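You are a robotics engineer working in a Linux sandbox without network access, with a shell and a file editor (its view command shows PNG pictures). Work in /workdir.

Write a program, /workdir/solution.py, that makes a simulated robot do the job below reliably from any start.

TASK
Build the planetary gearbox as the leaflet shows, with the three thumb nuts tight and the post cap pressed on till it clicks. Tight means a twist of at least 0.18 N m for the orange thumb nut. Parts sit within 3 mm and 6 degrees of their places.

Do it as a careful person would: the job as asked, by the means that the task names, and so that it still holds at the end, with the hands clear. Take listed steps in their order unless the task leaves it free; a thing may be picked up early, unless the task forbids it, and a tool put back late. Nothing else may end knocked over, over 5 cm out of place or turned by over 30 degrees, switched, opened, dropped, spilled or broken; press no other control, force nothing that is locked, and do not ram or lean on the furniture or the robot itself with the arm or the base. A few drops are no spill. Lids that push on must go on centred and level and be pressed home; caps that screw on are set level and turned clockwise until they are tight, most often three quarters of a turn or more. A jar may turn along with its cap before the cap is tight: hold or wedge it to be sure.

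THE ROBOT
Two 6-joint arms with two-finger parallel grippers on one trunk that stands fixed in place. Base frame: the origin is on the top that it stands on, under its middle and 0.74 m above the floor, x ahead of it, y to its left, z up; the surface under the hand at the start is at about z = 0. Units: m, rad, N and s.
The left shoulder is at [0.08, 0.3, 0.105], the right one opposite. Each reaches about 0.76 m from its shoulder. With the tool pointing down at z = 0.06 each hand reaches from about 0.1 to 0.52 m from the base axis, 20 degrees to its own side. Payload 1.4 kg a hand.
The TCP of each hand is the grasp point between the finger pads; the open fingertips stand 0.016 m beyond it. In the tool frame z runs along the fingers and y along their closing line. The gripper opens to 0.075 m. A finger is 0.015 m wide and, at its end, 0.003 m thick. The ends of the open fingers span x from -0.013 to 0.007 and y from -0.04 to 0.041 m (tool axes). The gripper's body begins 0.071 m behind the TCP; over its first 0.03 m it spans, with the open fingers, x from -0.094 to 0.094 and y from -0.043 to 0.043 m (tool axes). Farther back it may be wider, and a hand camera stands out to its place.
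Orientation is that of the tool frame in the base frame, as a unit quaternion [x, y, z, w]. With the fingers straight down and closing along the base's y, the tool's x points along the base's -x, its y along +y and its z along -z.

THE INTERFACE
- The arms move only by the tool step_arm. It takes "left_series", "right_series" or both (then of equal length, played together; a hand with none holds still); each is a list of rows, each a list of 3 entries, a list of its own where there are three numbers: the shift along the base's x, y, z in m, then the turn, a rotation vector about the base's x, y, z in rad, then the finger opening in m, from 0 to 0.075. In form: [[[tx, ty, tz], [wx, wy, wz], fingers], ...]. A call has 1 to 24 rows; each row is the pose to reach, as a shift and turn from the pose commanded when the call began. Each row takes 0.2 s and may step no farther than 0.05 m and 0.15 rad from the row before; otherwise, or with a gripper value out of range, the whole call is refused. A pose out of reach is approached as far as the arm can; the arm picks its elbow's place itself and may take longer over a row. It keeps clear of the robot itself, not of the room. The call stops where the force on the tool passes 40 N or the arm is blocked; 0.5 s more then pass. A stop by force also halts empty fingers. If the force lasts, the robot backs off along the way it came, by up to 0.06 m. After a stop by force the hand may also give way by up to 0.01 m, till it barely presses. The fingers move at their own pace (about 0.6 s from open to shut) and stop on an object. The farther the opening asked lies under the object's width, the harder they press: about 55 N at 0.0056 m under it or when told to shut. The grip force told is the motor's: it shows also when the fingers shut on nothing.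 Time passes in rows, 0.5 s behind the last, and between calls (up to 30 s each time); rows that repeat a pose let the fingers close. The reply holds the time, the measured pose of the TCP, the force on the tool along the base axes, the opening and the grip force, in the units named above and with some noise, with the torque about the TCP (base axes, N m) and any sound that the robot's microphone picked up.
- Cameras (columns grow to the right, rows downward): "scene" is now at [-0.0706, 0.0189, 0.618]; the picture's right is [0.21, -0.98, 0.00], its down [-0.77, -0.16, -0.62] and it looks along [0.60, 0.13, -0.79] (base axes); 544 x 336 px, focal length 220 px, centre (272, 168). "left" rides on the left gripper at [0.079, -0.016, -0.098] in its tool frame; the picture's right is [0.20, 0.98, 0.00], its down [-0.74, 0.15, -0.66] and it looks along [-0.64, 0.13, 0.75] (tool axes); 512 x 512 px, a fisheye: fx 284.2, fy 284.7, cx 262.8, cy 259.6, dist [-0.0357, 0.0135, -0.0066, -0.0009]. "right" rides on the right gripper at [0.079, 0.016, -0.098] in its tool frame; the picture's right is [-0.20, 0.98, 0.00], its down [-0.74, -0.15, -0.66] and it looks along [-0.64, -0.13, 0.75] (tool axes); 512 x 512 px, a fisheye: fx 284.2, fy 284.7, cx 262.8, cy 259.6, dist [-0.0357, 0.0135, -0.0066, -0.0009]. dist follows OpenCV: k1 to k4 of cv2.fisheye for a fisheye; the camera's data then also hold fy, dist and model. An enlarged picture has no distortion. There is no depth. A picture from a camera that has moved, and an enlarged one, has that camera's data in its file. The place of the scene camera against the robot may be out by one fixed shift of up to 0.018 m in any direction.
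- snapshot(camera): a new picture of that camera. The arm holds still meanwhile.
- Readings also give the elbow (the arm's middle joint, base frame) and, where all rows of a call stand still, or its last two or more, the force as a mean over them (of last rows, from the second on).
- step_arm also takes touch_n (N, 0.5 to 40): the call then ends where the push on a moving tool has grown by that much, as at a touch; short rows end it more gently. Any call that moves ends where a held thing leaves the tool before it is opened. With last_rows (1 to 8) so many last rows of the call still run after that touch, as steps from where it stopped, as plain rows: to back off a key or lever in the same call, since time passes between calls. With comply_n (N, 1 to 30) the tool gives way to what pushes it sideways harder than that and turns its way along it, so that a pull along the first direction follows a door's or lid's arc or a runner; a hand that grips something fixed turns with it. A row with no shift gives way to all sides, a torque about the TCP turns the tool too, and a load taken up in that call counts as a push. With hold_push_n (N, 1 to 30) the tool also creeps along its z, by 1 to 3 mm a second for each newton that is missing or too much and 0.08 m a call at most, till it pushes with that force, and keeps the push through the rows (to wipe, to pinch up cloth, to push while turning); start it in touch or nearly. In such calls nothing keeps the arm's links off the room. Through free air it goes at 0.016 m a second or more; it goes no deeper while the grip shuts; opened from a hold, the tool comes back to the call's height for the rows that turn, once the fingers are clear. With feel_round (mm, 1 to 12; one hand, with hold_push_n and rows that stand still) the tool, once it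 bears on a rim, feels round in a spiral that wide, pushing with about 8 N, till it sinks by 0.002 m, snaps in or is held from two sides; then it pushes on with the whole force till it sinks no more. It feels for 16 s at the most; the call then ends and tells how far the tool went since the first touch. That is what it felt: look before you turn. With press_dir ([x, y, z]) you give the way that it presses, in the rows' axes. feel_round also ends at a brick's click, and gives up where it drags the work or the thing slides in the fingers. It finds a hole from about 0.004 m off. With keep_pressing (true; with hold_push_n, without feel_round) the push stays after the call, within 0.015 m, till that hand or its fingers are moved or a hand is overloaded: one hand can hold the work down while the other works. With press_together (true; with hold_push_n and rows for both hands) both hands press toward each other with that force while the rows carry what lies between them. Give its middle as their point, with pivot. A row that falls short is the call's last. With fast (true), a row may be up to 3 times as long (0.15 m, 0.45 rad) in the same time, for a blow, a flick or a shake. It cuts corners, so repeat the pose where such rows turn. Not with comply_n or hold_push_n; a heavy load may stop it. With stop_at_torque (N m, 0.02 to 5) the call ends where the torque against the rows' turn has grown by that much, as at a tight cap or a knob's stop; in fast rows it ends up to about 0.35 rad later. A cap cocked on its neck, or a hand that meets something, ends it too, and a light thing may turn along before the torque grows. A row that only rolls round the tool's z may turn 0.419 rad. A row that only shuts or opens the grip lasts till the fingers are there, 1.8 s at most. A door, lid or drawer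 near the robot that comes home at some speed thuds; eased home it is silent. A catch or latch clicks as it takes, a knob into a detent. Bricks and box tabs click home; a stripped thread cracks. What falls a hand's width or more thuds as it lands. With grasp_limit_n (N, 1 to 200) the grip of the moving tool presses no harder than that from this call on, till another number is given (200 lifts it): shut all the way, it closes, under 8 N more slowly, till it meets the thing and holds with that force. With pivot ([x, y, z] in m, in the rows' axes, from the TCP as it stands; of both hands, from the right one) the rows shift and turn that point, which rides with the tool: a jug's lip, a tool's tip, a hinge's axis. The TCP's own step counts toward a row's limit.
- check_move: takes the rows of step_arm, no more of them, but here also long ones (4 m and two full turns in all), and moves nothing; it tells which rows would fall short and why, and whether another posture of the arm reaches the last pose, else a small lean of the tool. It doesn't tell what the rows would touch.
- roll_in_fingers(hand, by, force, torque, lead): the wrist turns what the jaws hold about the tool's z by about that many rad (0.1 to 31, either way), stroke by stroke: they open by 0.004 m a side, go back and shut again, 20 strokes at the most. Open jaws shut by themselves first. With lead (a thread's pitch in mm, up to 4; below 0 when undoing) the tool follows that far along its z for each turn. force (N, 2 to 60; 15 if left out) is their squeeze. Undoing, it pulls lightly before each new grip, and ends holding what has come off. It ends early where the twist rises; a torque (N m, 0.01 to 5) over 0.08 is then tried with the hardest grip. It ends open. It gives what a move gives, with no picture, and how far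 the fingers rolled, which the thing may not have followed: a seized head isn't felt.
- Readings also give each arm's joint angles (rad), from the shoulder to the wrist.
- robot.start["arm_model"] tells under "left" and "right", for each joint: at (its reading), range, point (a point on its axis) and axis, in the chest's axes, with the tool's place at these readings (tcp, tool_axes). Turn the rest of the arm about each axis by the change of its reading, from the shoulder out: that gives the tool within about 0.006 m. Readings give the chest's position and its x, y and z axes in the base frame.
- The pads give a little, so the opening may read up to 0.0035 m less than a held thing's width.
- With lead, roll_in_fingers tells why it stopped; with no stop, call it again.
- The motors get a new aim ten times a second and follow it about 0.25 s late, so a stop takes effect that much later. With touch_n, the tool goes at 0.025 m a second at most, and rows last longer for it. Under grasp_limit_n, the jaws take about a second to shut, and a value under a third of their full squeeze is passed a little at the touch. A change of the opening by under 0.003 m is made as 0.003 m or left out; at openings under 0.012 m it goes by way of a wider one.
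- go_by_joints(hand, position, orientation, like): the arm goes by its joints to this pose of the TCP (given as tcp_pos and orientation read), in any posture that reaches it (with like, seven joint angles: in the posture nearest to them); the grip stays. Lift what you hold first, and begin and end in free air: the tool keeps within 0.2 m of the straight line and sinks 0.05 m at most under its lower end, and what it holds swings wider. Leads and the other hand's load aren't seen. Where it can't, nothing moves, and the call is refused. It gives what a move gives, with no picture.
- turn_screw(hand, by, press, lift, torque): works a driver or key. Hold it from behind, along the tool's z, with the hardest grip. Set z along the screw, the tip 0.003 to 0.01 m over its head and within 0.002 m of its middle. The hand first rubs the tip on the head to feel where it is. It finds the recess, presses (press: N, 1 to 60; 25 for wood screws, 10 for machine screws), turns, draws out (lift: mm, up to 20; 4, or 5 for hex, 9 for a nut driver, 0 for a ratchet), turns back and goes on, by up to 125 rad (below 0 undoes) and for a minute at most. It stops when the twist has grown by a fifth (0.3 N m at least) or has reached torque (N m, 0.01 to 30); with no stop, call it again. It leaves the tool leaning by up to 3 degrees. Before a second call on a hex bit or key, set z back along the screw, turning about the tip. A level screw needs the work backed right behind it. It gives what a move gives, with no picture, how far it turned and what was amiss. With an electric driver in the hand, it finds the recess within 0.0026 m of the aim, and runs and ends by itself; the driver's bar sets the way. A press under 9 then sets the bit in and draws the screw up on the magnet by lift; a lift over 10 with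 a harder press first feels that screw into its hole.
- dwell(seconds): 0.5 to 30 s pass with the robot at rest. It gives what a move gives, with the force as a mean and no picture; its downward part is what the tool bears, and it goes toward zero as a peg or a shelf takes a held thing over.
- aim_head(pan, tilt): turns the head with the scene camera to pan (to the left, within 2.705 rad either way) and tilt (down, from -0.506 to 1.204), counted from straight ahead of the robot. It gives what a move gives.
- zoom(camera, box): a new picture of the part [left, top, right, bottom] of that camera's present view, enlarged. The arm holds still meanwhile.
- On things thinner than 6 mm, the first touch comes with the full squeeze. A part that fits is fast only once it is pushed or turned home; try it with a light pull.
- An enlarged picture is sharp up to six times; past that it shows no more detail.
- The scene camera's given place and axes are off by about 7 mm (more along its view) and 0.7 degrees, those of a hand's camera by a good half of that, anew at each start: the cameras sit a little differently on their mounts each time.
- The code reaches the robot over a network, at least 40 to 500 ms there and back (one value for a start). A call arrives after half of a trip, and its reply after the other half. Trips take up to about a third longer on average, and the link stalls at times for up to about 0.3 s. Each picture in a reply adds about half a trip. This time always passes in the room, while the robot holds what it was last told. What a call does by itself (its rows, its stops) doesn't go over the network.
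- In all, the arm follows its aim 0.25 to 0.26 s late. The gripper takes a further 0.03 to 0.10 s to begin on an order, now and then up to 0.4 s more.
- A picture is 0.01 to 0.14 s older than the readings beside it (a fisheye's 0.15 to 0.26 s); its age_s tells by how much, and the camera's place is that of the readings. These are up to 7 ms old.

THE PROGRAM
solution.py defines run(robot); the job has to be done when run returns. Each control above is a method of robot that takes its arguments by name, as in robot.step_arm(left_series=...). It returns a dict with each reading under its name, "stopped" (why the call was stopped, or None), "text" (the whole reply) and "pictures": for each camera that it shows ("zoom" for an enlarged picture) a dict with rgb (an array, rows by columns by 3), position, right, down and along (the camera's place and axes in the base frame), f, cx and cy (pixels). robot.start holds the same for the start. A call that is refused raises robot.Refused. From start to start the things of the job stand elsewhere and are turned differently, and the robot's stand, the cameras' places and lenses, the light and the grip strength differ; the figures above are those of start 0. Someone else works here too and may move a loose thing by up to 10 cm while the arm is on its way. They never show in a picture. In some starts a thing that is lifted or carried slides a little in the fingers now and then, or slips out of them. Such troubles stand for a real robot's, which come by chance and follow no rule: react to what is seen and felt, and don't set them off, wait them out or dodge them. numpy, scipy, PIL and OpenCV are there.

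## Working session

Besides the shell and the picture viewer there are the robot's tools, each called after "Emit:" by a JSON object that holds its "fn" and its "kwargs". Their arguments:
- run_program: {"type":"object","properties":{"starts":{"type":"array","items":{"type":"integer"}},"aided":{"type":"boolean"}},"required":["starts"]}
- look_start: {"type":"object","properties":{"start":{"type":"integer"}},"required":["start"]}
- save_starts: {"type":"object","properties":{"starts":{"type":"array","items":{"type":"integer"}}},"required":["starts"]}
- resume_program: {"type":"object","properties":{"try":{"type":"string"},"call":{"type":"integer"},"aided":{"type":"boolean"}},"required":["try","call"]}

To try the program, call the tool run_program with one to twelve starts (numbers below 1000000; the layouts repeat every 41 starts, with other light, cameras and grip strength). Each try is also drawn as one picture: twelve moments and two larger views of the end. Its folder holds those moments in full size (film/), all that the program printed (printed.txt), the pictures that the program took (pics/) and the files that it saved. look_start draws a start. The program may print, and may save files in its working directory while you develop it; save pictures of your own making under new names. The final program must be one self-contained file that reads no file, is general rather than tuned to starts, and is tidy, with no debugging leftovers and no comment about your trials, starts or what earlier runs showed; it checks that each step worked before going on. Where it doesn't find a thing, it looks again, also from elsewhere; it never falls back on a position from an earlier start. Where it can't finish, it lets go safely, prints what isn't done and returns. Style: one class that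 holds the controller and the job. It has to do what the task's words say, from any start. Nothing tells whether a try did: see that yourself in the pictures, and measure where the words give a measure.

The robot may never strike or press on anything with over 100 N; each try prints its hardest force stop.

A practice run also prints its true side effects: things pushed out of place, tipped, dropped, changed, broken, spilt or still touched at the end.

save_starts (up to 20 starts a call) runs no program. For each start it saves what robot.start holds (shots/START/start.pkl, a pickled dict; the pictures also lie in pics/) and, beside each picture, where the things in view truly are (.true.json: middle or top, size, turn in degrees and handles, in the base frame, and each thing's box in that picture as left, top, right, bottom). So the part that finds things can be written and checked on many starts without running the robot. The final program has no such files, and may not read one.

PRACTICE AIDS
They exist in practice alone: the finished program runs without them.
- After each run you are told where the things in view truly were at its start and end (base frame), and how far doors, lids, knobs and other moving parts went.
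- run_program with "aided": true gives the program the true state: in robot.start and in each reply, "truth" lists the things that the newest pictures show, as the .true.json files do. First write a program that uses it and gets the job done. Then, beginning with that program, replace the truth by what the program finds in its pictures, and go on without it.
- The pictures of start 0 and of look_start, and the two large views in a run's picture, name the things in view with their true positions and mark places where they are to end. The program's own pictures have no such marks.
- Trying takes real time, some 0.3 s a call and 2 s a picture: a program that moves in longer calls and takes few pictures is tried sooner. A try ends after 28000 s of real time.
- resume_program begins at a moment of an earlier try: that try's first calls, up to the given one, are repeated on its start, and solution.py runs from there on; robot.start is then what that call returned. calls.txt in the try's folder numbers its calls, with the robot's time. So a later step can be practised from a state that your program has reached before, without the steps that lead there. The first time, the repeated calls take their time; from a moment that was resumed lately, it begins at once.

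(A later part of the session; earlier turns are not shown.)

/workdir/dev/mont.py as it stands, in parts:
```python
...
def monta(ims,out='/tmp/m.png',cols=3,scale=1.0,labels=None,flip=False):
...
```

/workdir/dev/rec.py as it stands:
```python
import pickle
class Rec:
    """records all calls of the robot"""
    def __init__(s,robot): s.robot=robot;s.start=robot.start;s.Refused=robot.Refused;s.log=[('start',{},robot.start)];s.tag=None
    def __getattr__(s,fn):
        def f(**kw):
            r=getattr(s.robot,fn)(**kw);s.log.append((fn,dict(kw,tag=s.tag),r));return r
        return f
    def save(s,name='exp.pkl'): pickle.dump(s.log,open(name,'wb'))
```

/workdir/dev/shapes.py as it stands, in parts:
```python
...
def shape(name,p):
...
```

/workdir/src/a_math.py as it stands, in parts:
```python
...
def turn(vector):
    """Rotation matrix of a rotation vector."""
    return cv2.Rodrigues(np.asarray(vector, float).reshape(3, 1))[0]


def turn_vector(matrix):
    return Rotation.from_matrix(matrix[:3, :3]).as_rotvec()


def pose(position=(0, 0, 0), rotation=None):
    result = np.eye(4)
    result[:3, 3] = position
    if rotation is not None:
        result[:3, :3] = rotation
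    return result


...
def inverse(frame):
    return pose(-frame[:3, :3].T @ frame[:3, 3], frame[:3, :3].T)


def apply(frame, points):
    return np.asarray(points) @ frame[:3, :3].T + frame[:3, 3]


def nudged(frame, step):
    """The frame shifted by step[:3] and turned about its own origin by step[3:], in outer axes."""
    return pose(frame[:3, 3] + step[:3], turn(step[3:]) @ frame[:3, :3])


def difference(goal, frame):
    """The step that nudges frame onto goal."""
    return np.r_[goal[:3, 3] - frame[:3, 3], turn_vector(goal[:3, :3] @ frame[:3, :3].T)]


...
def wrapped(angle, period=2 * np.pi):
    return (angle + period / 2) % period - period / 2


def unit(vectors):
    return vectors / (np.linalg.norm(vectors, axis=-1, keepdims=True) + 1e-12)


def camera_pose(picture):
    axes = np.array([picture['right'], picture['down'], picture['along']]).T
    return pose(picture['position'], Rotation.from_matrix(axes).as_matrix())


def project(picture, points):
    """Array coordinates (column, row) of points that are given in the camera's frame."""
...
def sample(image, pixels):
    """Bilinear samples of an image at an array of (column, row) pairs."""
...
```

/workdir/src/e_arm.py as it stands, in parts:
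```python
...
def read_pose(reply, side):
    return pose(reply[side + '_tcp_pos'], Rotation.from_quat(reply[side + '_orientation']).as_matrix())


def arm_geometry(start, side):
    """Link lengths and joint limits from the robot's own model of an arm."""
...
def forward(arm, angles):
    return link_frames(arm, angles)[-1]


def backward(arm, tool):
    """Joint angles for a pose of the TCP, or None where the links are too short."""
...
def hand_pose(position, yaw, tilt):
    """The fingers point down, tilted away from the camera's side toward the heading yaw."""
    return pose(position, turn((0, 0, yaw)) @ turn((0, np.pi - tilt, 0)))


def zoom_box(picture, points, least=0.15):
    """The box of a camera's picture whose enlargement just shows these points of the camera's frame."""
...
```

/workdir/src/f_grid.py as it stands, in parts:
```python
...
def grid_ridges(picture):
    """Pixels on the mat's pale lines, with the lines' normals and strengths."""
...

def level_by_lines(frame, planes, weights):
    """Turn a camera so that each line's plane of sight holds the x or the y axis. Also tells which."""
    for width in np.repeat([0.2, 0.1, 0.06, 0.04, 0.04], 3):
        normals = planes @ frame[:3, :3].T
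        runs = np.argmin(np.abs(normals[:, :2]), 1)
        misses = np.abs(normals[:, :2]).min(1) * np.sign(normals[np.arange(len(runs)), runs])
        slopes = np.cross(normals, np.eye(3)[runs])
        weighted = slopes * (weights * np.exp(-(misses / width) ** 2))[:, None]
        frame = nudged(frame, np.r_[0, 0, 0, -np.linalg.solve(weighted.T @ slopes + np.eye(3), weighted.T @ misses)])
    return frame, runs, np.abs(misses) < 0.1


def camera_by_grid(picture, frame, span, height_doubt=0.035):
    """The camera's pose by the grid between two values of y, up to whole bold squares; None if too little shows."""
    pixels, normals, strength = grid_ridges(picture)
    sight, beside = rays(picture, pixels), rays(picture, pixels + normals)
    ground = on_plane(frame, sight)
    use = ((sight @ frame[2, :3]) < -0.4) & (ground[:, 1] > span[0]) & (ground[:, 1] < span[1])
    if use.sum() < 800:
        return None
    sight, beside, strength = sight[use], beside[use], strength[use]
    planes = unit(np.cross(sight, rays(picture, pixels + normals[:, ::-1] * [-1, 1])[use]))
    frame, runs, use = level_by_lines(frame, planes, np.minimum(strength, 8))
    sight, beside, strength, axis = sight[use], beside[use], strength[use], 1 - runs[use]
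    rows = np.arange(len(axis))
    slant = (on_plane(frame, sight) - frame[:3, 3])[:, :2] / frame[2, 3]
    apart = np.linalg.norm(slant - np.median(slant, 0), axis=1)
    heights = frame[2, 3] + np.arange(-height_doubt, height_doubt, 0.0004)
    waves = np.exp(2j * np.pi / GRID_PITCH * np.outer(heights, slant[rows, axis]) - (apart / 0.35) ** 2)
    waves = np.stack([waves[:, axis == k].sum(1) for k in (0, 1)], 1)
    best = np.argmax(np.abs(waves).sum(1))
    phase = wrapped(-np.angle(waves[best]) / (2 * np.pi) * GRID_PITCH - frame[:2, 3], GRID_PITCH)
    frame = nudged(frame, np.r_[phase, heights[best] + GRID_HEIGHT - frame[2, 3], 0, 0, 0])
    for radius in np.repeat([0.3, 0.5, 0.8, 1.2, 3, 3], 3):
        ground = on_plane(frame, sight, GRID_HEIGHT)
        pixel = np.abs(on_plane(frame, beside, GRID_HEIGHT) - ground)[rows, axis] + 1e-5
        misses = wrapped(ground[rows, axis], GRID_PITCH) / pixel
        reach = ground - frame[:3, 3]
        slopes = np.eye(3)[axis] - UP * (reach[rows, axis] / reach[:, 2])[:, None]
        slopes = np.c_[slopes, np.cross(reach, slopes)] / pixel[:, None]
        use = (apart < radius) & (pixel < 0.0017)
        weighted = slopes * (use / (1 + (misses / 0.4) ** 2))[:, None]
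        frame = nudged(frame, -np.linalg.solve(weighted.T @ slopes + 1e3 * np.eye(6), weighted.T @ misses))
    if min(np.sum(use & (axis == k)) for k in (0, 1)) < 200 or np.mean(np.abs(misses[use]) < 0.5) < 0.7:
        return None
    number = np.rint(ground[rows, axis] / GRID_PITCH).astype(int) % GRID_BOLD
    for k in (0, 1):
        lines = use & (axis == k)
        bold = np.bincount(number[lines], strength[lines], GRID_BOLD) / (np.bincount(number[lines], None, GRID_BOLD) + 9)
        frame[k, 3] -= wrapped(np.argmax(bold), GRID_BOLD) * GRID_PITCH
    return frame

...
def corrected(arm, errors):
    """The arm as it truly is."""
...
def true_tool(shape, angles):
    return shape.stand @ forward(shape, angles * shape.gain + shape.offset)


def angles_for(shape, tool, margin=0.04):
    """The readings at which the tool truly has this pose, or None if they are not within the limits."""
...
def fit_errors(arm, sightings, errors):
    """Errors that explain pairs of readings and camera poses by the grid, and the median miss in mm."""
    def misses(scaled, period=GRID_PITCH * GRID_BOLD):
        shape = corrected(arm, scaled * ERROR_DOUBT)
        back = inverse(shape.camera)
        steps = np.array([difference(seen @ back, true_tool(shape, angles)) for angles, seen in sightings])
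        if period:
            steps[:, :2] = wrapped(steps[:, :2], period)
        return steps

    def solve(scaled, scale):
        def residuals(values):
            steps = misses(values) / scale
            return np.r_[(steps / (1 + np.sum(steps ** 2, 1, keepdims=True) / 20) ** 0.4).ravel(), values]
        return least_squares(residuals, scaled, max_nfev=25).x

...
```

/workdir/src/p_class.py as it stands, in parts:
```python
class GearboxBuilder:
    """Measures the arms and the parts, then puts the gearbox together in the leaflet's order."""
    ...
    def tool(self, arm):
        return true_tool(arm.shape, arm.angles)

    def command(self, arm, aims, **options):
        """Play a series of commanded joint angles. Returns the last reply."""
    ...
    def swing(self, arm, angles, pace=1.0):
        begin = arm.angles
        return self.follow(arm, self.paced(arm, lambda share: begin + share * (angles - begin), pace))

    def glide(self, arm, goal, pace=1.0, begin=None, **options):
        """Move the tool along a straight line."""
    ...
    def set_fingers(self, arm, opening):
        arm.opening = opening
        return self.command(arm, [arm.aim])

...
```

```bash
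cd /workdir; cat > /tmp/a.py <<'EOF'
exec(open('/workdir/dev/lib.py').read())
np.set_printoptions(precision=3,suppress=True,linewidth=200)
L=pickle.load(open('runs/008_start0/exp.pkl','rb'))
print(L[45][2]['text'][:900]);print(L[45][2]['left_orientation'],L[45][2]['left_tcp_pos'])
P=[read_pose(r,'right') for fn,kw,r in L[8:] if 'right_tcp_pos' in r];print('idle right arm reading noise',np.std([difference(p,P[-1]) for p in P],0)*1e3)
p=[r for fn,kw,r in L if fn=='snapshot'][0];print({k:v for k,v in p['pictures']['left'].items() if k!='rgb'},p.keys())
L=pickle.load(open('runs/007_start0/exp.pkl','rb'));D=[]
for a,b in zip(L,L[1:]):
    if a[0]=='snapshot' and b[0]=='zoom': D.append(difference(camera_pose(a[2]['pictures']['left']),camera_pose(b[2]['pictures']['zoom'])))
print('picture pair',np.std(D,0)*1e3);print(np.array(D[:5])*1e3)
EOF
python3 /tmp/a.py
```

```text
t: 75.5
left_tcp_pos: [0.181, 0.1318, 0.1342]
left_orientation: [0.447, 0.894, 0.004, -0.039]
left_wrist_force: [0.0, 0.3, -1.2]
left_mean force: [-0.32, 1.04, -0.09]
left_moment: [-0.03, -0.06, -0.03]
left_width: 0.075
left_finger_force: 0.1
left_joint angles: [0.927, -0.014, 0.0, 1.819, 1.41, 1.543, -0.002]
left_elbow: [0.0699, 0.2871, 0.3688]
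right_tcp_pos: [0.2289, -0.5163, 0.1715]
right_orientation: [0.421, 0.867, -0.12, 0.237]
right_wrist_force: [0.5, -0.4, 1.2]
right_mean force: [0.2, -0.2, 0.38]
right_moment: [0.05, 0.01, -0.02]
right_width: 0.075
right_finger_force: 0.1
right_joint angles: [-0.902, -0.304, 0.0, 1.943, 0.967, 1.581, -0.002]
right_elbow: [0.023, -0.2542, 0.3571]
chest position: [0.0001, -0.0002, 0.1049]
chest axes: [[1.0, 0.0, 0.0], [0.0, 1.0, 0.0], [0.0, 0.0, 1.0]]
head pan, tilt: [0.208, 0.906]
[0.447, 0.894, 0.004, -0.039] [0.181, 0.1318, 0.1342]
idle right arm reading noise [0.29  0.454 0.228 1.277 0.735 2.573]
{'position': array([0.301, 0.261, 0.238]), 'right': array([-0.999, -0.035, -0.022]), 'down': array([-0.04 ,  0.686,  0.727]), 'along': array([-0.01 ,  0.727, -0.686]), 'f': 284.2, 'cx': 262.8, 'cy': 259.6, 'fy': 284.7, 'dist': array([-0.036,  0.013, -0.007, -0.001]), 'model': 'fisheye', 'age_s': 0.205} dict_keys(['stopped', 'text', 'taken', 'pictures'])
picture pair [0.026 0.035 0.026 0.038 0.055 0.037]
[[ 0.     0.     0.    -0.    -0.069  0.015]
 [-0.1    0.     0.    -0.     0.042 -0.018]
 [ 0.    -0.1    0.    -0.039 -0.059  0.063]
 [ 0.     0.     0.    -0.024 -0.076 -0.031]
 [ 0.    -0.1    0.    -0.045 -0.019  0.   ]]
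```

```bash
cd /workdir; cat > /tmp/a.py <<'EOF'
exec(open('/workdir/dev/lib.py').read())
np.set_printoptions(precision=1,suppress=True,linewidth=200)
L=pickle.load(open('runs/008_start0/exp.pkl','rb'))
P=[(r['t'],read_pose(r,'right')) for fn,kw,r in L[2:] if 'right_tcp_pos' in r]
D=np.array([difference(p,P[-1][1]) for t,p in P])*1e3
print(D[:60:2].T);print(np.std(np.diff(D,axis=0),0)/1.414)
a=arm_geometry(L[0][2],'left');E=[]
for x,y in zip(L,L[1:]):
    if x[0]=='dwell' and y[0]=='snapshot': E.append(difference(camera_pose(y[2]['pictures']['left'])@inverse(a.camera),read_pose(x[2],'left'))*1e3)
np.set_printoptions(precision=2);print(np.array(E).T)
EOF
python3 /tmp/a.py
```

```text
[[-0.9 -0.9 -0.9 -0.9 -0.9 -0.9 -0.9 -0.9 -0.8 -0.8 -0.8 -0.8 -0.7 -0.7 -0.7 -0.7 -0.3 -0.3 -0.4 -0.4 -0.4 -0.4 -0.4 -0.4 -0.4 -0.4 -0.3 -0.3 -0.3 -0.3]
 [-0.7 -0.7 -0.6 -0.6 -0.6 -0.6 -0.6 -0.7 -0.7 -0.7 -0.7 -0.8 -0.8 -0.8 -0.8 -0.9  0.3  0.4  0.4  0.4  0.5  0.5  0.5  0.5  0.4  0.4  0.4  0.4  0.4  0.3]
 [ 0.3  0.2  0.1  0.1  0.1  0.1  0.1  0.2  0.2  0.2  0.3  0.3  0.3  0.4  0.4  0.4  0.  -0.2 -0.3 -0.4 -0.4 -0.4 -0.4 -0.4 -0.4 -0.3 -0.3 -0.3 -0.3 -0.2]
 [ 4.8  4.8  4.8  4.8  4.8  4.6  2.   2.   2.   2.   2.   2.   1.8  1.8  1.8  1.8  3.3  3.3  4.4  2.4  2.4  2.4  1.3  1.3  1.3  1.3  1.3  1.3  1.3  1.1]
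 [ 0.7  0.7  0.7  0.7  0.7  1.4  0.5  0.5  0.5  0.5  0.5  0.5  0.1  0.1  0.1  0.1 -0.1 -0.1  2.1  2.5  2.5  2.5  1.5  1.5  1.5  1.5  1.5  1.5  1.5  1. ]
 [-8.6 -8.6 -8.6 -8.6 -8.6 -6.1 -6.3 -6.3 -6.3 -6.3 -6.3 -6.3 -7.1 -7.1 -7.1 -7.1 -4.1 -4.1 -3.5 -4.8 -4.8 -4.8 -2.  -2.  -2.  -2.  -2.  -2.  -2.  -2.8]]
[0.  0.1 0.  0.3 0.2 0.4]
[[ 0.56  0.56  0.52  0.42 -0.27 -0.09 -0.63 -0.73 -0.42 -0.61  0.34]
 [ 0.56  0.04  0.38 -0.16  0.14 -0.17 -0.04  0.64  0.11  0.16  0.02]
 [ 0.17  0.02  0.1   0.36  0.21  0.17 -0.07 -0.03  0.31  0.36  0.09]
 [-1.94 -0.56 -2.66 -0.74 -0.18  0.51  0.51  0.73  0.    1.68 -0.07]
 [ 0.59  0.34  0.79  1.11 -1.18 -0.91  1.39 -3.2   0.63 -1.91 -0.26]
 [ 0.12  0.75  0.14 -0.   -0.43 -1.06  0.87  1.27  0.3   0.08  0.89]]
```

```bash
cd /workdir; cat > /tmp/a.py <<'EOF'
exec(open('/workdir/dev/lib.py').read())
np.set_printoptions(precision=2,suppress=True,linewidth=220)
for run in ('008_start0','007_start5','007_start7'):
    L=pickle.load(open(f'runs/{run}/exp.pkl','rb'))
    a=arm_geometry(L[0][2],'left');E=[]
    for x,y in zip(L,L[1:]):
        if y[0]=='snapshot' and y[1]['camera']=='left': E.append(difference(inverse(read_pose(x[2],'left'))@camera_pose(y[2]['pictures']['left'])@inverse(a.camera),np.eye(4))*1e3)
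    E=np.array(E);print(run,E.mean(0),E.std(0));print(E[:14].T)
    print(a.camera[:3,3]*1e3,turn_vector(a.camera))
EOF
python3 /tmp/a.py
```

```text
008_start0 [-0.15 -0.35 -0.15 -0.41  0.91 -0.28] [0.34 0.27 0.17 0.97 1.12 0.71]
[[-0.66 -0.45 -0.61 -0.46  0.22 -0.04  0.27  0.12  0.13  0.2  -0.34]
 [-0.46 -0.3  -0.22 -0.26 -0.09 -0.19 -0.57 -0.96 -0.31 -0.57  0.08]
 [-0.11  0.17 -0.1  -0.24 -0.28 -0.17 -0.07  0.04 -0.42 -0.4  -0.02]
 [-0.26 -0.06  0.79  0.41 -0.55 -0.98  0.43 -2.24  0.33 -2.18 -0.16]
 [ 2.01  0.6   2.66  1.26 -0.96 -0.37  1.12  2.4   0.33  1.28 -0.27]
 [-0.1  -0.8  -0.14 -0.13  0.63  1.05 -1.23 -1.27 -0.52  0.35 -0.87]]
[ 78.94 -15.64 -97.68] [-0.6  -0.49  1.3 ]
007_start5 [ 0.12 -0.2   0.19 -1.74  1.8  -1.3 ] [0.27 0.37 0.19 1.4  0.95 0.66]
[[ 0.39  0.27  0.14  0.17  0.06 -0.06  0.1  -0.09 -0.23  0.13 -0.2  -0.15 -0.06 -0.24]
 [-0.73 -0.84 -0.35 -0.48 -0.78 -0.46 -0.74 -0.75 -0.89 -0.43 -0.45 -0.45 -0.01 -0.61]
 [ 0.33  0.4   0.42  0.66  0.23  0.5   0.19  0.23  0.19  0.45  0.09  0.05  0.38  0.36]
 [-0.12  0.26 -2.04  0.44  0.33 -1.12 -1.96 -1.26  0.33 -0.31 -0.   -1.18 -2.01 -2.35]
 [ 2.8   2.35  1.89  2.7   2.77  3.7   3.15  2.05  1.8   3.97  1.2   0.02  1.09  2.17]
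 [-1.58 -1.36 -2.36 -2.69 -2.11 -1.74 -2.37 -0.97 -1.67 -1.94 -1.53 -1.42 -1.7  -1.64]]
[ 78.57 -15.69 -97.85] [-0.6  -0.49  1.3 ]
007_start7 [-0.38 -0.11 -0.09  0.48 -2.1  -1.32] [0.43 0.22 0.13 1.07 1.77 0.88]
[[ 0.16  0.2  -0.22  0.06  0.11 -0.08 -0.07  0.12 -0.01  0.14  0.03  0.18 -0.09 -0.2 ]
 [ 0.2   0.5  -0.05 -0.27 -0.09 -0.25 -0.25  0.03 -0.01 -0.18  0.16 -0.05 -0.11 -0.38]
 [ 0.21 -0.02 -0.04 -0.17 -0.18  0.03 -0.02  0.03  0.08 -0.27  0.05  0.05  0.08 -0.31]
 [-1.19 -0.48  0.25  1.38  1.6   1.99  1.31  0.09 -0.5   0.92 -1.19 -1.06  0.29  2.79]
 [ 0.45  1.9  -0.72 -1.77  1.28 -2.27 -2.2  -0.07  0.1  -1.81  0.2  -1.18 -1.04 -1.25]
 [-2.38  0.6  -1.32 -1.24 -3.01 -0.47 -1.55 -1.7  -0.05 -0.87 -1.86 -2.15 -1.73 -1.57]]
[ 78.88 -16.29 -97.97] [-0.6  -0.49  1.31]
```

```bash
cd /workdir; cat > /tmp/a.py <<'EOF'
exec(open('/workdir/dev/lib.py').read())
np.set_printoptions(precision=2,suppress=True,linewidth=220)
for s,by in ((0,.011),(5,.195),(7,.003)):
    L=pickle.load(open(f'/workdir/runs/007_start{s}/exp.pkl','rb'));st=L[0][2];a=arm_geometry(st,'left');S=[]
    for i,(fn,kw,r,cmd) in enumerate(L):
        if fn=='snapshot':
            p=r['pictures']['left'];C=camera_pose(p);q=backward(a,C@inverse(a.camera));q2=backward(a,read_pose(L[i-1][2],'left'));qc=backward(a,cmd['left'])
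            g=camera_by_grid(p,C,(by-.2,by+.35))
            if g is not None: S.append((q,q2,qc,g))
    for w in (0,0.5,1):
        sub=[(q*(1-w)+q2*w,g) for q,q2,qc,g in S]
        e,m=fit_errors(a,sub,np.zeros(25));sh=corrected(a,e)
        r=np.array([difference(g@inverse(sh.camera),true_tool(sh,q)) for q,g in sub]);r[:,:2]=wrapped(r[:,:2],.05)
        print(s,w,np.sqrt((r**2).mean(0))*1e3)
        if w==0 and s==7: print((r*1e3).T[:3])
EOF
python3 /tmp/a.py
```

```text
0 0 [0.44 0.58 0.25 1.6  1.45 2.3 ]
0 0.5 [0.44 0.54 0.24 1.64 1.48 2.26]
0 1 [0.45 0.53 0.26 1.78 1.63 2.28]
5 0 [0.41 0.42 0.22 1.54 1.37 2.38]
5 0.5 [0.38 0.42 0.21 1.56 1.38 2.36]
5 1 [0.37 0.43 0.23 1.65 1.5  2.38]
7 0 [0.49 0.39 0.37 1.52 1.46 1.95]
[[ 0.25  0.24 -0.06 -0.07 -0.05  0.54 -0.09 -0.21 -0.84  0.84  0.66  0.21  0.4   0.91 -0.65  0.26  1.24  0.48 -0.05 -0.31  0.22  0.38 -0.4  -0.62 -0.7  -0.06 -0.69 -0.25 -0.68 -0.38  0.02  0.07  0.41 -0.53 -0.06]
 [-0.39  0.45 -0.11 -0.14  0.18  0.91  0.32 -0.04 -0.49  0.35  0.34 -0.09 -0.13  0.36 -0.36 -0.26  0.15  0.22 -0.46  0.12  0.51 -0.26 -0.55 -0.66  0.04 -0.41 -0.65 -0.18 -0.47 -0.13  0.73  0.28 -0.16  0.6   0.03]
 [ 0.41  0.15 -0.11  0.23  0.12  0.46  0.01  0.52  0.5   0.16  0.52  0.2  -0.05 -0.08 -0.31 -0.01  0.21 -0.26 -0.16  0.26  0.3   0.65 -0.55  0.16  0.16 -0.83 -0.68 -0.66 -0.03 -0.33 -0.26 -0.1   0.06 -0.21 -0.62]]
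7 0.5 [0.48 0.38 0.33 1.45 1.4  1.95]
7 1 [0.47 0.39 0.31 1.47 1.45 2.04]
```

```bash
cd /workdir; cat > solution.py <<'EOF'
exec(open('/workdir/dev/lib.py').read())
from rec import Rec
np.set_printoptions(precision=1,suppress=True,linewidth=200)
def jac(a,q):
    T=forward(a.nominal,q);return np.array([difference(forward(a.nominal,q+1e-5*e),T)/1e-5 for e in np.eye(6)]).T
def run(robot):
    R=Rec(robot);g=GearboxBuilder(R);a=g.arms['left'];rng=np.random.default_rng(0)
    P=np.array([0.0018,0.0035,0.003,0.0065,0.007,0.008]);B=np.array([0,.0012,-.001,0,0,0]);a.play=P
    try:
        g.swing(a,np.array([-0.3,0,1.7,1.1,0,0]));res={}
        for x,y,roll,tilt in [(.25,.1,0,0),(.35,.05,.5,.3),(.24,.3,-1,0),(.33,.2,1.2,0),(.3,-.05,-.3,.25),(.36,.3,0,.1)]:
            T=hand_pose((x,y,.125),np.arctan2(y-.3,x-.06)+roll,tilt);at=lambda h:nudged(T,[0,0,h*MM,0,0,0]);Q=lambda h:angles_for(a.shape,at(h),0)
            for var in ('open','fb','fb.5','d1','d1.5','d1.5fb','d2slow'):
                g.swing(a,Q(25)+rng.normal(size=6)*[.15,.0,.0,0,.1,.3]+[0,-.1,.05,-.1,0,0]);g.swing(a,Q(25));E=[]
                if var=='open':
                    h0=25
                    for h in (8,2,-1,-6): g.glide(a,at(h),.15,begin=at(h0));h0=h;E.append(difference(g.tool(a),at(h)))
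                elif var[:2]=='fb':
                    g.glide(a,at(8),.15,begin=at(25));E.append(difference(g.tool(a),at(8)));h0=8;s=np.sign(a.aim-a.angles);k=1 if var=='fb' else .5
                    for h in (6,4,2,-1,-6):
                        e=difference(at(h0),g.tool(a))[:3];dq=Q(h)-Q(h0);dq[:3]+=np.linalg.solve(jac(a,a.angles)[:3,:3],e);h0=h
                        s2=np.where(np.abs(dq)>.0006,np.sign(dq),s);s2[3:]=s[3:];c=a.aim+(s2-s)*P*k*.8;s=s2
                        g.command(a,[c+dq*.5,c+dq])
                        if h in(2,-1,-6): E.append(difference(g.tool(a),at(h)))
                else:
                    amp={'d1':1,'d1.5':1.5,'d1.5fb':1.5,'d2slow':1.0}[var];pat=[1,-1]*12 if var!='d2slow' else [1,1,-1,-1]*6;h0=25;off=np.zeros(6)
                    for h in (8,2,-1,-6):
                        n=8 if h==8 else 4;hs=list(np.linspace(h0,h,n+1)[1:])+[h]*(2 if var!='d2slow' else 4);h0=h
                        g.command(a,[Q(u)+B+off+p*amp*P for u,p in zip(hs,pat)]+[Q(h)+B+off]);E.append(difference(g.tool(a),at(h)))
                        if var.endswith('fb'): off[:3]-=0.7*np.linalg.solve(jac(a,a.angles)[:3,:3],E[-1][:3])
                res.setdefault(var,[]).append(E)
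        for k,v in res.items():
            v=np.array(v)*1e3;l=np.linalg.norm(v[...,:2],axis=2);print(k,'xy rms',np.round(np.sqrt((l**2).mean(0)),2).tolist(),'max',l.max(0),'z',v[...,2].std(0),'rot',np.sqrt((v[:,2,3:]**2).mean(0)))
    finally: R.save()
EOF
```

```text
(no output)
```

Emit:
{"fn": "run_program", "kwargs": {"starts": [7]}}

```text
start 7: the program ran to its end; ended at 613 s after 277 calls; force stops 0; side effects: none; picture: runs/009_start7/film.png
truly, at the start (base frame, m): gearbox base middle [0.287, 0.003, 0.045], turned -95.0 degrees; sealed bearing middle [0.156, 0.167, 0.005], turned 77.0 degrees; planet carrier middle [0.447, -0.083, 0.016], turned 48.0 degrees; ring gear middle [0.368, 0.306, 0.024], turned 31.0 degrees; planet gear middle [0.13, 0.028, 0.014], turned 175.0 degrees; planet gear middle [0.444, 0.158, 0.014], turned 53.0 degrees; planet gear middle [0.173, 0.255, 0.014], turned 72.0 degrees; sun gear middle [0.451, 0.059, 0.025], turned 167.0 degrees; three-armed cover middle [0.426, -0.26, 0.004], turned 133.0 degrees; hand crank middle [0.237, -0.146, 0.018], turned 61.0 degrees; orange thumb nut middle [0.169, -0.213, 0.008], turned -158.0 degrees; orange thumb nut middle [0.285, -0.24, 0.008], turned 107.0 degrees; orange thumb nut middle [0.147, -0.054, 0.008], turned -148.0 degrees; post cap middle [0.279, 0.162, 0.008], turned -174.0 degrees; driver module middle [0.395, -0.383, 0.019], turned -90.0 degrees; driver module middle [0.345, -0.383, 0.019], turned -90.0 degrees
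truly, at the end (base frame, m): gearbox base middle [0.287, 0.003, 0.045], turned -95.0 degrees; sealed bearing middle [0.156, 0.167, 0.005], turned 77.0 degrees; planet carrier middle [0.447, -0.083, 0.016], turned 48.0 degrees; ring gear middle [0.368, 0.306, 0.024], turned 31.0 degrees; planet gear middle [0.13, 0.028, 0.014], turned 175.0 degrees; planet gear middle [0.444, 0.158, 0.014], turned 53.0 degrees; planet gear middle [0.173, 0.255, 0.014], turned 72.0 degrees; sun gear middle [0.451, 0.059, 0.025], turned 167.0 degrees; three-armed cover middle [0.426, -0.26, 0.004], turned 133.0 degrees; hand crank middle [0.237, -0.146, 0.018], turned 61.0 degrees; orange thumb nut middle [0.169, -0.213, 0.008], turned -158.0 degrees; orange thumb nut middle [0.285, -0.24, 0.008], turned 107.0 degrees; orange thumb nut middle [0.147, -0.054, 0.008], turned -148.0 degrees; post cap middle [0.279, 0.162, 0.008], turned -174.0 degrees; driver module middle [0.395, -0.383, 0.019], turned -90.0 degrees; driver module middle [0.345, -0.383, 0.019], turned -90.0 degrees
open xy rms [0.99, 0.79, 0.67, 0.98] max [1.6 1.4 0.9 1.5] z [0.4 0.4 0.5 0.6] rot [3.4 3.3 1.8]
fb xy rms [0.86, 1.0, 0.87, 1.07] max [1.3 1.5 1.3 1.9] z [0.4 1.  0.9 0.5] rot [2.7 5.  8.2]
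fb.5 xy rms [0.77, 0.61, 0.37, 0.58] max [1.  0.9 0.5 1. ] z [0.4 1.1 0.8 0.8] rot [4.9 3.5 5.2]
d1 xy rms [0.76, 0.81, 0.85, 0.53] max [1.  1.4 1.3 0.9] z [0.6 0.7 0.4 0.5] rot [3.7 2.2 3. ]
d1.5 xy rms [0.7, 0.66, 0.69, 0.78] max [1.  1.2 1.3 1.4] z [0.3 0.4 0.6 0.6] rot [3.9 3.6 3.7]
d1.5fb xy rms [0.48, 0.67, 1.06, 0.9] max [0.7 1.  1.5 1.7] z [0.4 0.8 0.5 0.6] rot [2.8 1.5 3.3]
d2slow xy rms [0.59, 0.6, 0.81, 1.02] max [1.  0.8 1.5 1.5] z [0.3 0.5 0.5 0.4] rot [2.2 1.4 1.8]
```

```bash
cd /workdir
cat > solution.py <<'EOF'
exec(open('/workdir/dev/lib.py').read())
from rec import Rec
np.set_printoptions(precision=2,suppress=True,linewidth=200)
def run(robot):
    R=Rec(robot);g=GearboxBuilder(R);a=g.arms['left'];rng=np.random.default_rng(0)
    try:
        g.swing(g.arms['right'],np.array([-0.9,-0.3,1.7,1.2,0,0]))
        n,e=pickle.load(open('/workdir/runs/008_start0/shape.pkl','rb'));a.shape=corrected(a.nominal,e)
        g.swing(a,np.array([-0.3,0,1.7,1.1,0,0]));g.set_fingers(a,0.05);R.tag='side'
        g.ask('aim_head',pan=0.2,tilt=1.0)
        p=g.ask('snapshot',camera='scene')['pictures']['scene'];C=camera_pose(p);P=np.array([.25,.06,.27]);ray=unit(P-C[:3,3])
        g.ask('zoom',camera='scene',box=zoom_box(p,apply(inverse(C),np.array([[.15,-.15,0],[.5,.25,0],[.15,.25,0],[.5,-.15,0]]))))
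        for axis in (1,0):
            best=None
            for an in np.arange(0,6.28,.1):
              for sg in (1,-1):
                z=turn(ray*an)@unit(np.cross(ray,UP));Rm=np.c_[np.cross(sg*ray,z),sg*ray,z] if axis==1 else np.c_[sg*ray,np.cross(z,sg*ray),z]
                T=pose(P+z*0.06,Rm);q=angles_for(a.shape,T,.1)
                if q is not None and (best is None or np.abs(q-USUAL_ANGLES).sum()<best[0]): best=np.abs(q-USUAL_ANGLES).sum(),q
            print(best);g.swing(a,best[1]);g.ask('dwell',seconds=0.7)
            for half,c in ((.17,(0,0,-.1)),(.08,(-.02,0,-.035))):
                pts=apply(g.tool(a),np.array([[i,j,k] for i in(-1,1) for j in(-1,1) for k in(-1,1)])*half*.6+c)
                g.ask('zoom',camera='scene',box=zoom_box(p,apply(inverse(C),pts)))
    finally: R.save()
EOF
```

```text
(no output)
```

Emit:
{"fn": "run_program", "kwargs": {"starts": [0]}}

```text
start 0: the program ran to its end; ended at 21 s after 14 calls; force stops 0; side effects: none; picture: runs/010_start0/film.png
truly, at the start (base frame, m): gearbox base middle [0.408, 0.011, 0.045], turned -179.0 degrees; sealed bearing middle [0.22, 0.308, 0.005], turned -121.0 degrees; planet carrier middle [0.286, 0.167, 0.016], turned -156.0 degrees; ring gear middle [0.396, 0.404, 0.024], turned 6.0 degrees; planet gear middle [0.433, 0.251, 0.014], turned 36.0 degrees; planet gear middle [0.074, 0.157, 0.014], turned 63.0 degrees; planet gear middle [0.247, 0.473, 0.014], turned -177.0 degrees; sun gear middle [0.15, -0.02, 0.025], turned -165.0 degrees; three-armed cover middle [0.331, -0.175, 0.004], turned -172.0 degrees; hand crank middle [0.343, 0.282, 0.018], turned 84.0 degrees; orange thumb nut middle [0.207, 0.027, 0.008], turned -112.0 degrees;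 orange thumb nut middle [0.114, -0.171, 0.008], turned 164.0 degrees; orange thumb nut middle [0.185, 0.083, 0.008], turned 62.0 degrees; post cap middle [0.374, 0.212, 0.008], turned 122.0 degrees; driver module middle [0.395, -0.283, 0.019], turned -90.0 degrees; yellow fuse middle [0.395, -0.348, 0.017], turned -90.0 degrees
truly, at the end (base frame, m): gearbox base middle [0.408, 0.011, 0.045], turned -179.0 degrees; sealed bearing middle [0.22, 0.308, 0.005], turned -121.0 degrees; planet carrier middle [0.286, 0.167, 0.016], turned -156.0 degrees; ring gear middle [0.396, 0.404, 0.024], turned 6.0 degrees; planet gear middle [0.433, 0.251, 0.014], turned 36.0 degrees; planet gear middle [0.074, 0.157, 0.014], turned 63.0 degrees; planet gear middle [0.247, 0.473, 0.014], turned -177.0 degrees; sun gear middle [0.15, -0.02, 0.025], turned -165.0 degrees; three-armed cover middle [0.331, -0.175, 0.004], turned -172.0 degrees; hand crank middle [0.343, 0.282, 0.018], turned 84.0 degrees; orange thumb nut middle [0.207, 0.027, 0.008], turned -112.0 degrees; orange thumb nut middle [0.114, -0.171, 0.008], turned 164.0 degrees; orange thumb nut middle [0.185, 0.083, 0.008], turned 62.0 degrees; post cap middle [0.374, 0.212, 0.008], turned 122.0 degrees; controller base middle [0.26, -0.518, 0.025], turned -90.0 degrees; cross screwdriver middle [0.304, -0.733, 0.101], turned 0.0 degrees
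(np.float64(2.3054120045355404), array([-0.52, -0.14,  1.62,  1.08,  1.17, -0.04]))
(np.float64(3.4342318911476193), array([-0.46,  0.03,  1.58,  1.51,  1.13, -1.07]))
```

```bash
cd /workdir; cat > dev/gripview.py <<'EOF'
exec(open('/workdir/dev/lib.py').read())
from mont import *
np.set_printoptions(precision=4,suppress=True,linewidth=220)
L=pickle.load(open('runs/010_start0/exp.pkl','rb'));n,e=pickle.load(open('runs/008_start0/shape.pkl','rb'));sh=corrected(n,e)
Z=[i for i,l in enumerate(L) if l[0]=='zoom'];p=L[Z[0]][2]['pictures']['zoom'];C0=camera_pose(p);C=camera_by_grid(p,C0,(-.18,.4))
C[:2,3]=C0[:2,3]+wrapped(C[:2,3]-C0[:2,3]-[0.016+.004,0.004-.022],.05)+[0.020,-0.018];print(difference(C,C0))
VW=[]
for i in Z[1:]:
    r=[l[2] for l in L[:i] if l[0]=='dwell'][-1];T=true_tool(sh,backward(n,read_pose(r,'left')));VW.append((L[i][2]['pictures']['zoom'],inverse(C)@T))
def rectify(k,ax,u0,u1,z0,z1,res,off=0):
    p,M=VW[k];us=np.arange(u0,u1,res);zs=np.arange(z0,z1,res);U,Zg=np.meshgrid(us,zs);P=np.stack([U,0*U+off,Zg] if ax==0 else [0*U+off,U,Zg],-1)
    im=sample(p['rgb'],project(p,apply(M,P)));im=(255*(im/255.)**0.5).astype(np.uint8).copy()
    for x in np.arange(u0,u1,0.01):
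        for z in np.arange(z0,z1,0.01): cv2.circle(im,(int((x-u0)/res),int((z-z0)/res)),3 if abs(x)<1e-6 or abs(z)<1e-6 else (2 if round(x*100)%5==0 and round(z*100)%5==0 else 1),(255,0,255),-1)
    return im
if __name__=='__main__':
    print([inverse(M)[:3,3] for p,M in VW])
    monta([rectify(0,0,-.12,.14,-.27,.04,.00035),rectify(2,1,-.12,.12,-.27,.04,.00035,-0.03)],'/tmp/m.png',2)
EOF
python3 dev/gripview.py
```

```text
Traceback (most recent call last):
  File "/workdir/dev/gripview.py", line 6, in <module>
    C[:2,3]=C0[:2,3]+wrapped(C[:2,3]-C0[:2,3]-[0.016+.004,0.004-.022],.05)+[0.020,-0.018];print(difference(C,C0))
                             ~^^^^^^
TypeError: 'NoneType' object is not subscriptable
```

```bash
cd /workdir; cat > /tmp/a.py <<'EOF'
exec(open('/workdir/dev/lib.py').read())
from mont import *
L=pickle.load(open('runs/010_start0/exp.pkl','rb'))
Z=[l[2]['pictures']['zoom'] for l in L if l[0]=='zoom'];print([(z['f'],z['rgb'].shape) for z in Z],len(grid_ridges(Z[0])[0]))
monta([z['rgb'] for z in Z],'/tmp/m.png',3)
EOF
python3 /tmp/a.py
```

```text
[(678.1, (336, 544, 3)), (415.1, (336, 544, 3)), (1027.0, (336, 544, 3)), (403.1, (336, 544, 3)), (1074.9, (336, 544, 3))] 12733
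```

View /tmp/m.png

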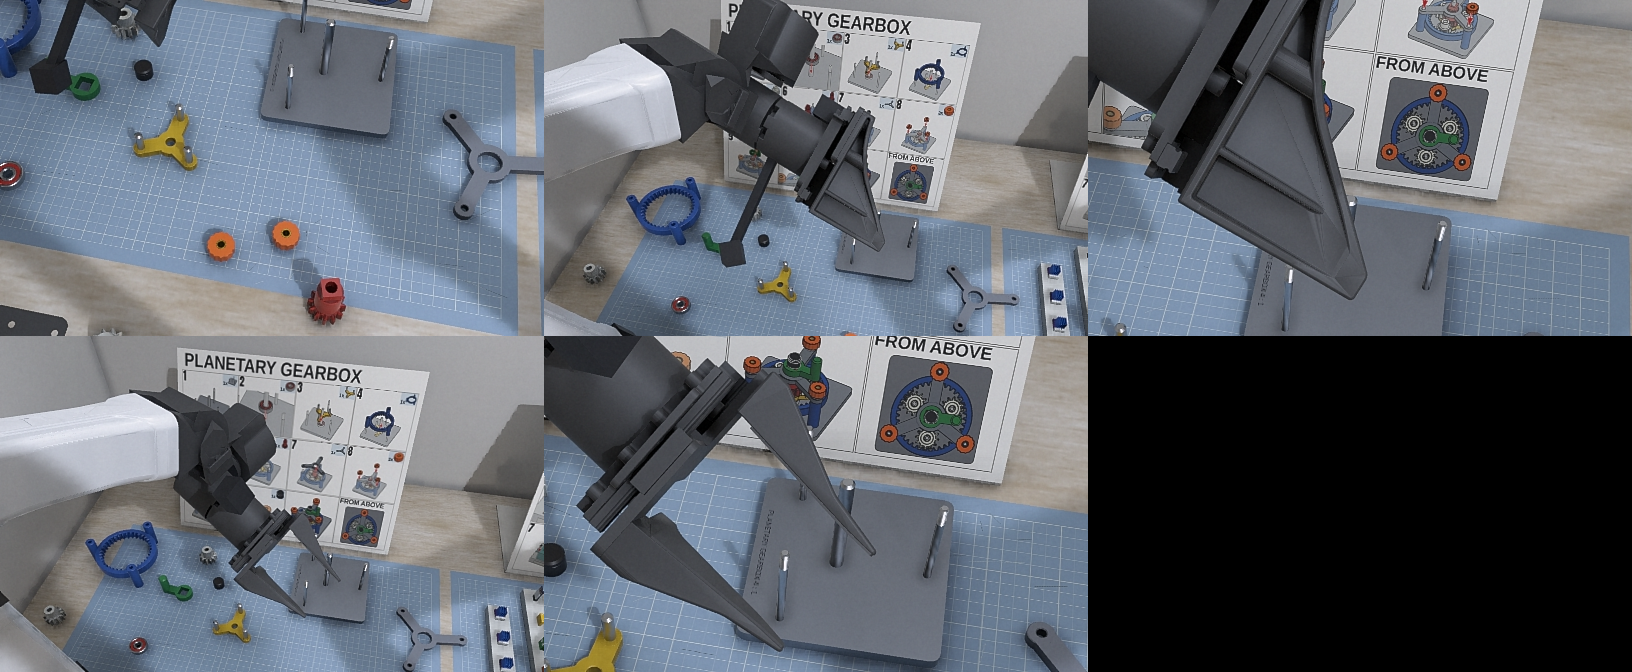

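```bash
cd /workdir; cat > /tmp/a.py <<'EOF'
exec(open('/workdir/dev/lib.py').read())
np.set_printoptions(precision=4,suppress=True,linewidth=220)
s=open('src/f_grid.py').read()
s=s.replace("    rows = np.arange(len(axis))\n","    rows = np.arange(len(axis));print('level',difference(frame,C0),use.mean())\n").replace("    for radius in np","    print('h',heights[best]-C0[2,3],np.abs(waves[best]),np.exp(-(apart/.35)**2).sum())\n    for radius in np").replace("    if min(np.sum","        print(radius,use.sum(),np.mean(np.abs(misses[use]) < 0.5),difference(frame,C0))\n    if min(np.sum")
exec(s)
L=pickle.load(open('runs/010_start0/exp.pkl','rb'))
p=[l[2]['pictures']['zoom'] for l in L if l[0]=='zoom'][0];C0=camera_pose(p)
camera_by_grid(p,C0,(-.18,.4))
EOF
python3 /tmp/a.py | awk 'NR<4||NR%3==2'
```

```text
level [ 0.      0.      0.      0.1532  0.0498 -0.0538] 0.6287368170644675
h 0.0041999999999997595 [ 66.0522 167.8906] 4168.187502926795
0.3 4148 0.12608486017357762 [ 0.0043 -0.006   0.0035  0.1562  0.0498 -0.053 ]
0.3 4148 0.12656702025072325 [ 0.0048 -0.0098  0.0008  0.1621  0.0492 -0.0513]
0.5 7735 0.13199741435035553 [ 0.005  -0.0116  0.0011  0.1638  0.0497 -0.0499]
0.8 7906 0.1353402479129775 [ 0.0053 -0.0124  0.0017  0.1643  0.0505 -0.0492]
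1.2 7906 0.14002023779408043 [ 0.0056 -0.0127  0.0023  0.1643  0.0512 -0.0487]
3.0 7907 0.14265840394587076 [ 0.0057 -0.0127  0.0029  0.1639  0.0517 -0.0485]
3.0 7908 0.1402377339403136 [ 0.0058 -0.0124  0.0034  0.1633  0.0519 -0.0484]
```

```bash
cd /workdir; python3 - <<'EOF'
s=open('src/f_grid.py').read()
s=s.replace('''def level_by_lines(frame, planes, weights):
    """Turn a camera so that each line's plane of sight holds the x or the y axis. Also tells which."""
    for width in np.repeat([0.2, 0.1, 0.06, 0.04, 0.04], 3):''','''def level_by_lines(frame, planes, weights, widths):
    """Turn a camera so that each line's plane of sight holds the x or the y axis. Also tells which."""
    for width in [*widths, None]:''')
s=s.replace('''        slopes = np.cross(normals, np.eye(3)[runs])
''','''        if width is None:
            return frame, runs, np.abs(misses) < 0.12
        slopes = np.cross(normals, np.eye(3)[runs])
''').replace('''weighted.T @ misses)])
    return frame, runs, np.abs(misses) < 0.1
''','''weighted.T @ misses)])
''')
s=s.replace("def camera_by_grid(picture, frame, span, height_doubt=0.035):","def camera_by_grid(picture, frame, span, askew=False):")
s=s.replace("    frame, runs, use = level_by_lines(frame, planes, np.minimum(strength, 8))","    widths = np.repeat([0.2, 0.1, 0.06, 0.04, 0.04], 3) if askew else []\n    frame, runs, use = level_by_lines(frame, planes, np.minimum(strength, 8), widths)")
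s=s.replace("np.arange(-height_doubt, height_doubt, 0.0004)","np.arange(-0.04, 0.04, 0.0004)")
open('src/f_grid.py','w').write(s)
EOF
python3 dev/gripview.py; cat > /tmp/a.py <<'EOF'
exec(open('/workdir/dev/lib.py').read())
np.set_printoptions(precision=1,suppress=True,linewidth=220)
import json
for s in range(16):
    st=pickle.load(open(f'shots/{s}/start.pkl','rb'));o=[]
    b=[t for t in json.load(open(f'shots/{s}/pics/000_scene.true.json'))['things'] if t['name']=='gearbox base'][0]['centre']
    p=st['pictures']['left'];C=camera_pose(p);g=camera_by_grid(p,C,(b[1]-.15,1),True);print(s,None if g is None else difference(g,C)*[1e3,1e3,1e3,57,57,57],len(grid_ridges(p)[0]))
EOF
python3 /tmp/a.py
```

```text
[ 0.0349 -0.0259 -0.0211 -0.001   0.0086 -0.0019]
[array([-0.0219, -0.4353, -0.0406]), array([-0.0219, -0.4353, -0.0406]), array([ 0.4383, -0.0256, -0.0429]), array([ 0.4383, -0.0256, -0.0429])]
0 [ 13.7 -18.9  -5.8   0.6  -4.6  -2.4] 6430
1 [-24.1 -14.6   0.7   1.1   0.9  -2.5] 4820
2 [ 22.3 -19.8  -3.8   1.2  -0.1  -1.1] 5150
3 None 3057
4 [-19.8  38.6  -5.   -0.1   1.   -3.7] 7693
5 [ 15.3 -15.4   2.7   0.2  -0.3  -0.6] 7917
6 [-26.  -13.    2.1  -0.7   1.1  -1.7] 4307
7 [-30.2 -17.3  10.8  -1.4   1.7  -0.8] 5382
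8 [ 17.1 -16.5   2.3  -1.2  -0.4  -0.6] 6340
9 [ 21.6 -19.4   1.3  -1.2   0.4   0.8] 4675
10 None 8314
11 [20.7 33.8 -6.5 -1.3 -2.4  1.3] 1766
12 [ 20.6 -19.9   4.3  -1.6   0.3  -1.7] 6826
13 [-31.2 -15.6   5.8  -1.4   0.7   0.6] 5457
14 None 2329
15 [-26.1  40.3  -3.9   0.1   0.   -3.1] 7202
```

View /tmp/m.png

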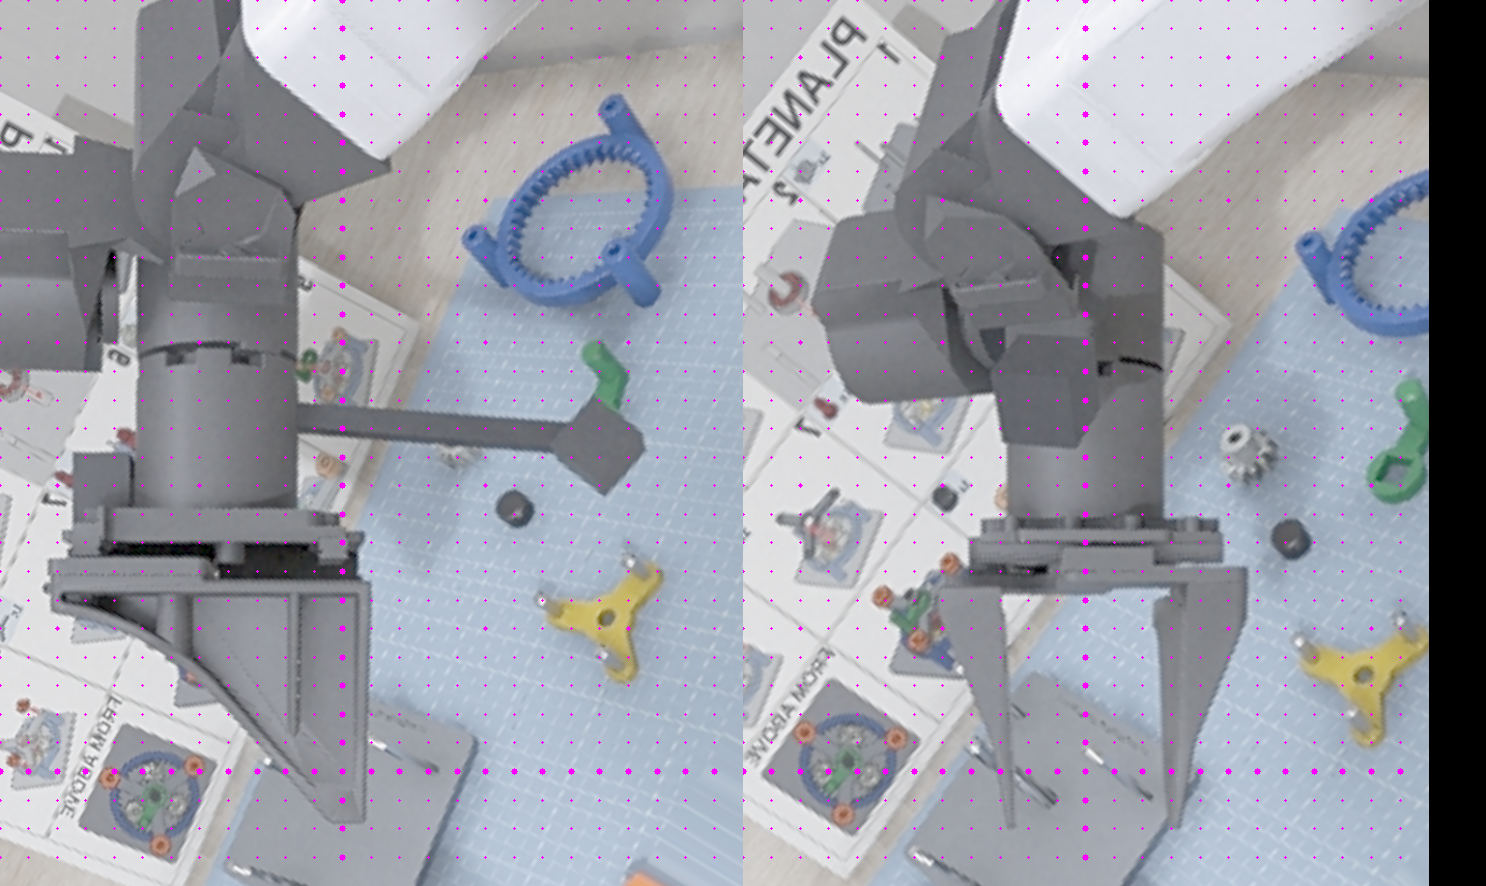

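```bash
cd /workdir; cat > /tmp/a.py <<'EOF'
exec(open('/workdir/dev/gripview.py').read().split("if __name__")[0])
monta([rectify(1,0,-.1,.02,-.09,.03,.00015,-0.027),rectify(3,1,-.06,.06,-.09,.03,.00015,0.006)],'/tmp/m.png',2)
EOF
python3 /tmp/a.py
```

```text
[ 0.0349 -0.0259 -0.0211 -0.001   0.0086 -0.0019]
```

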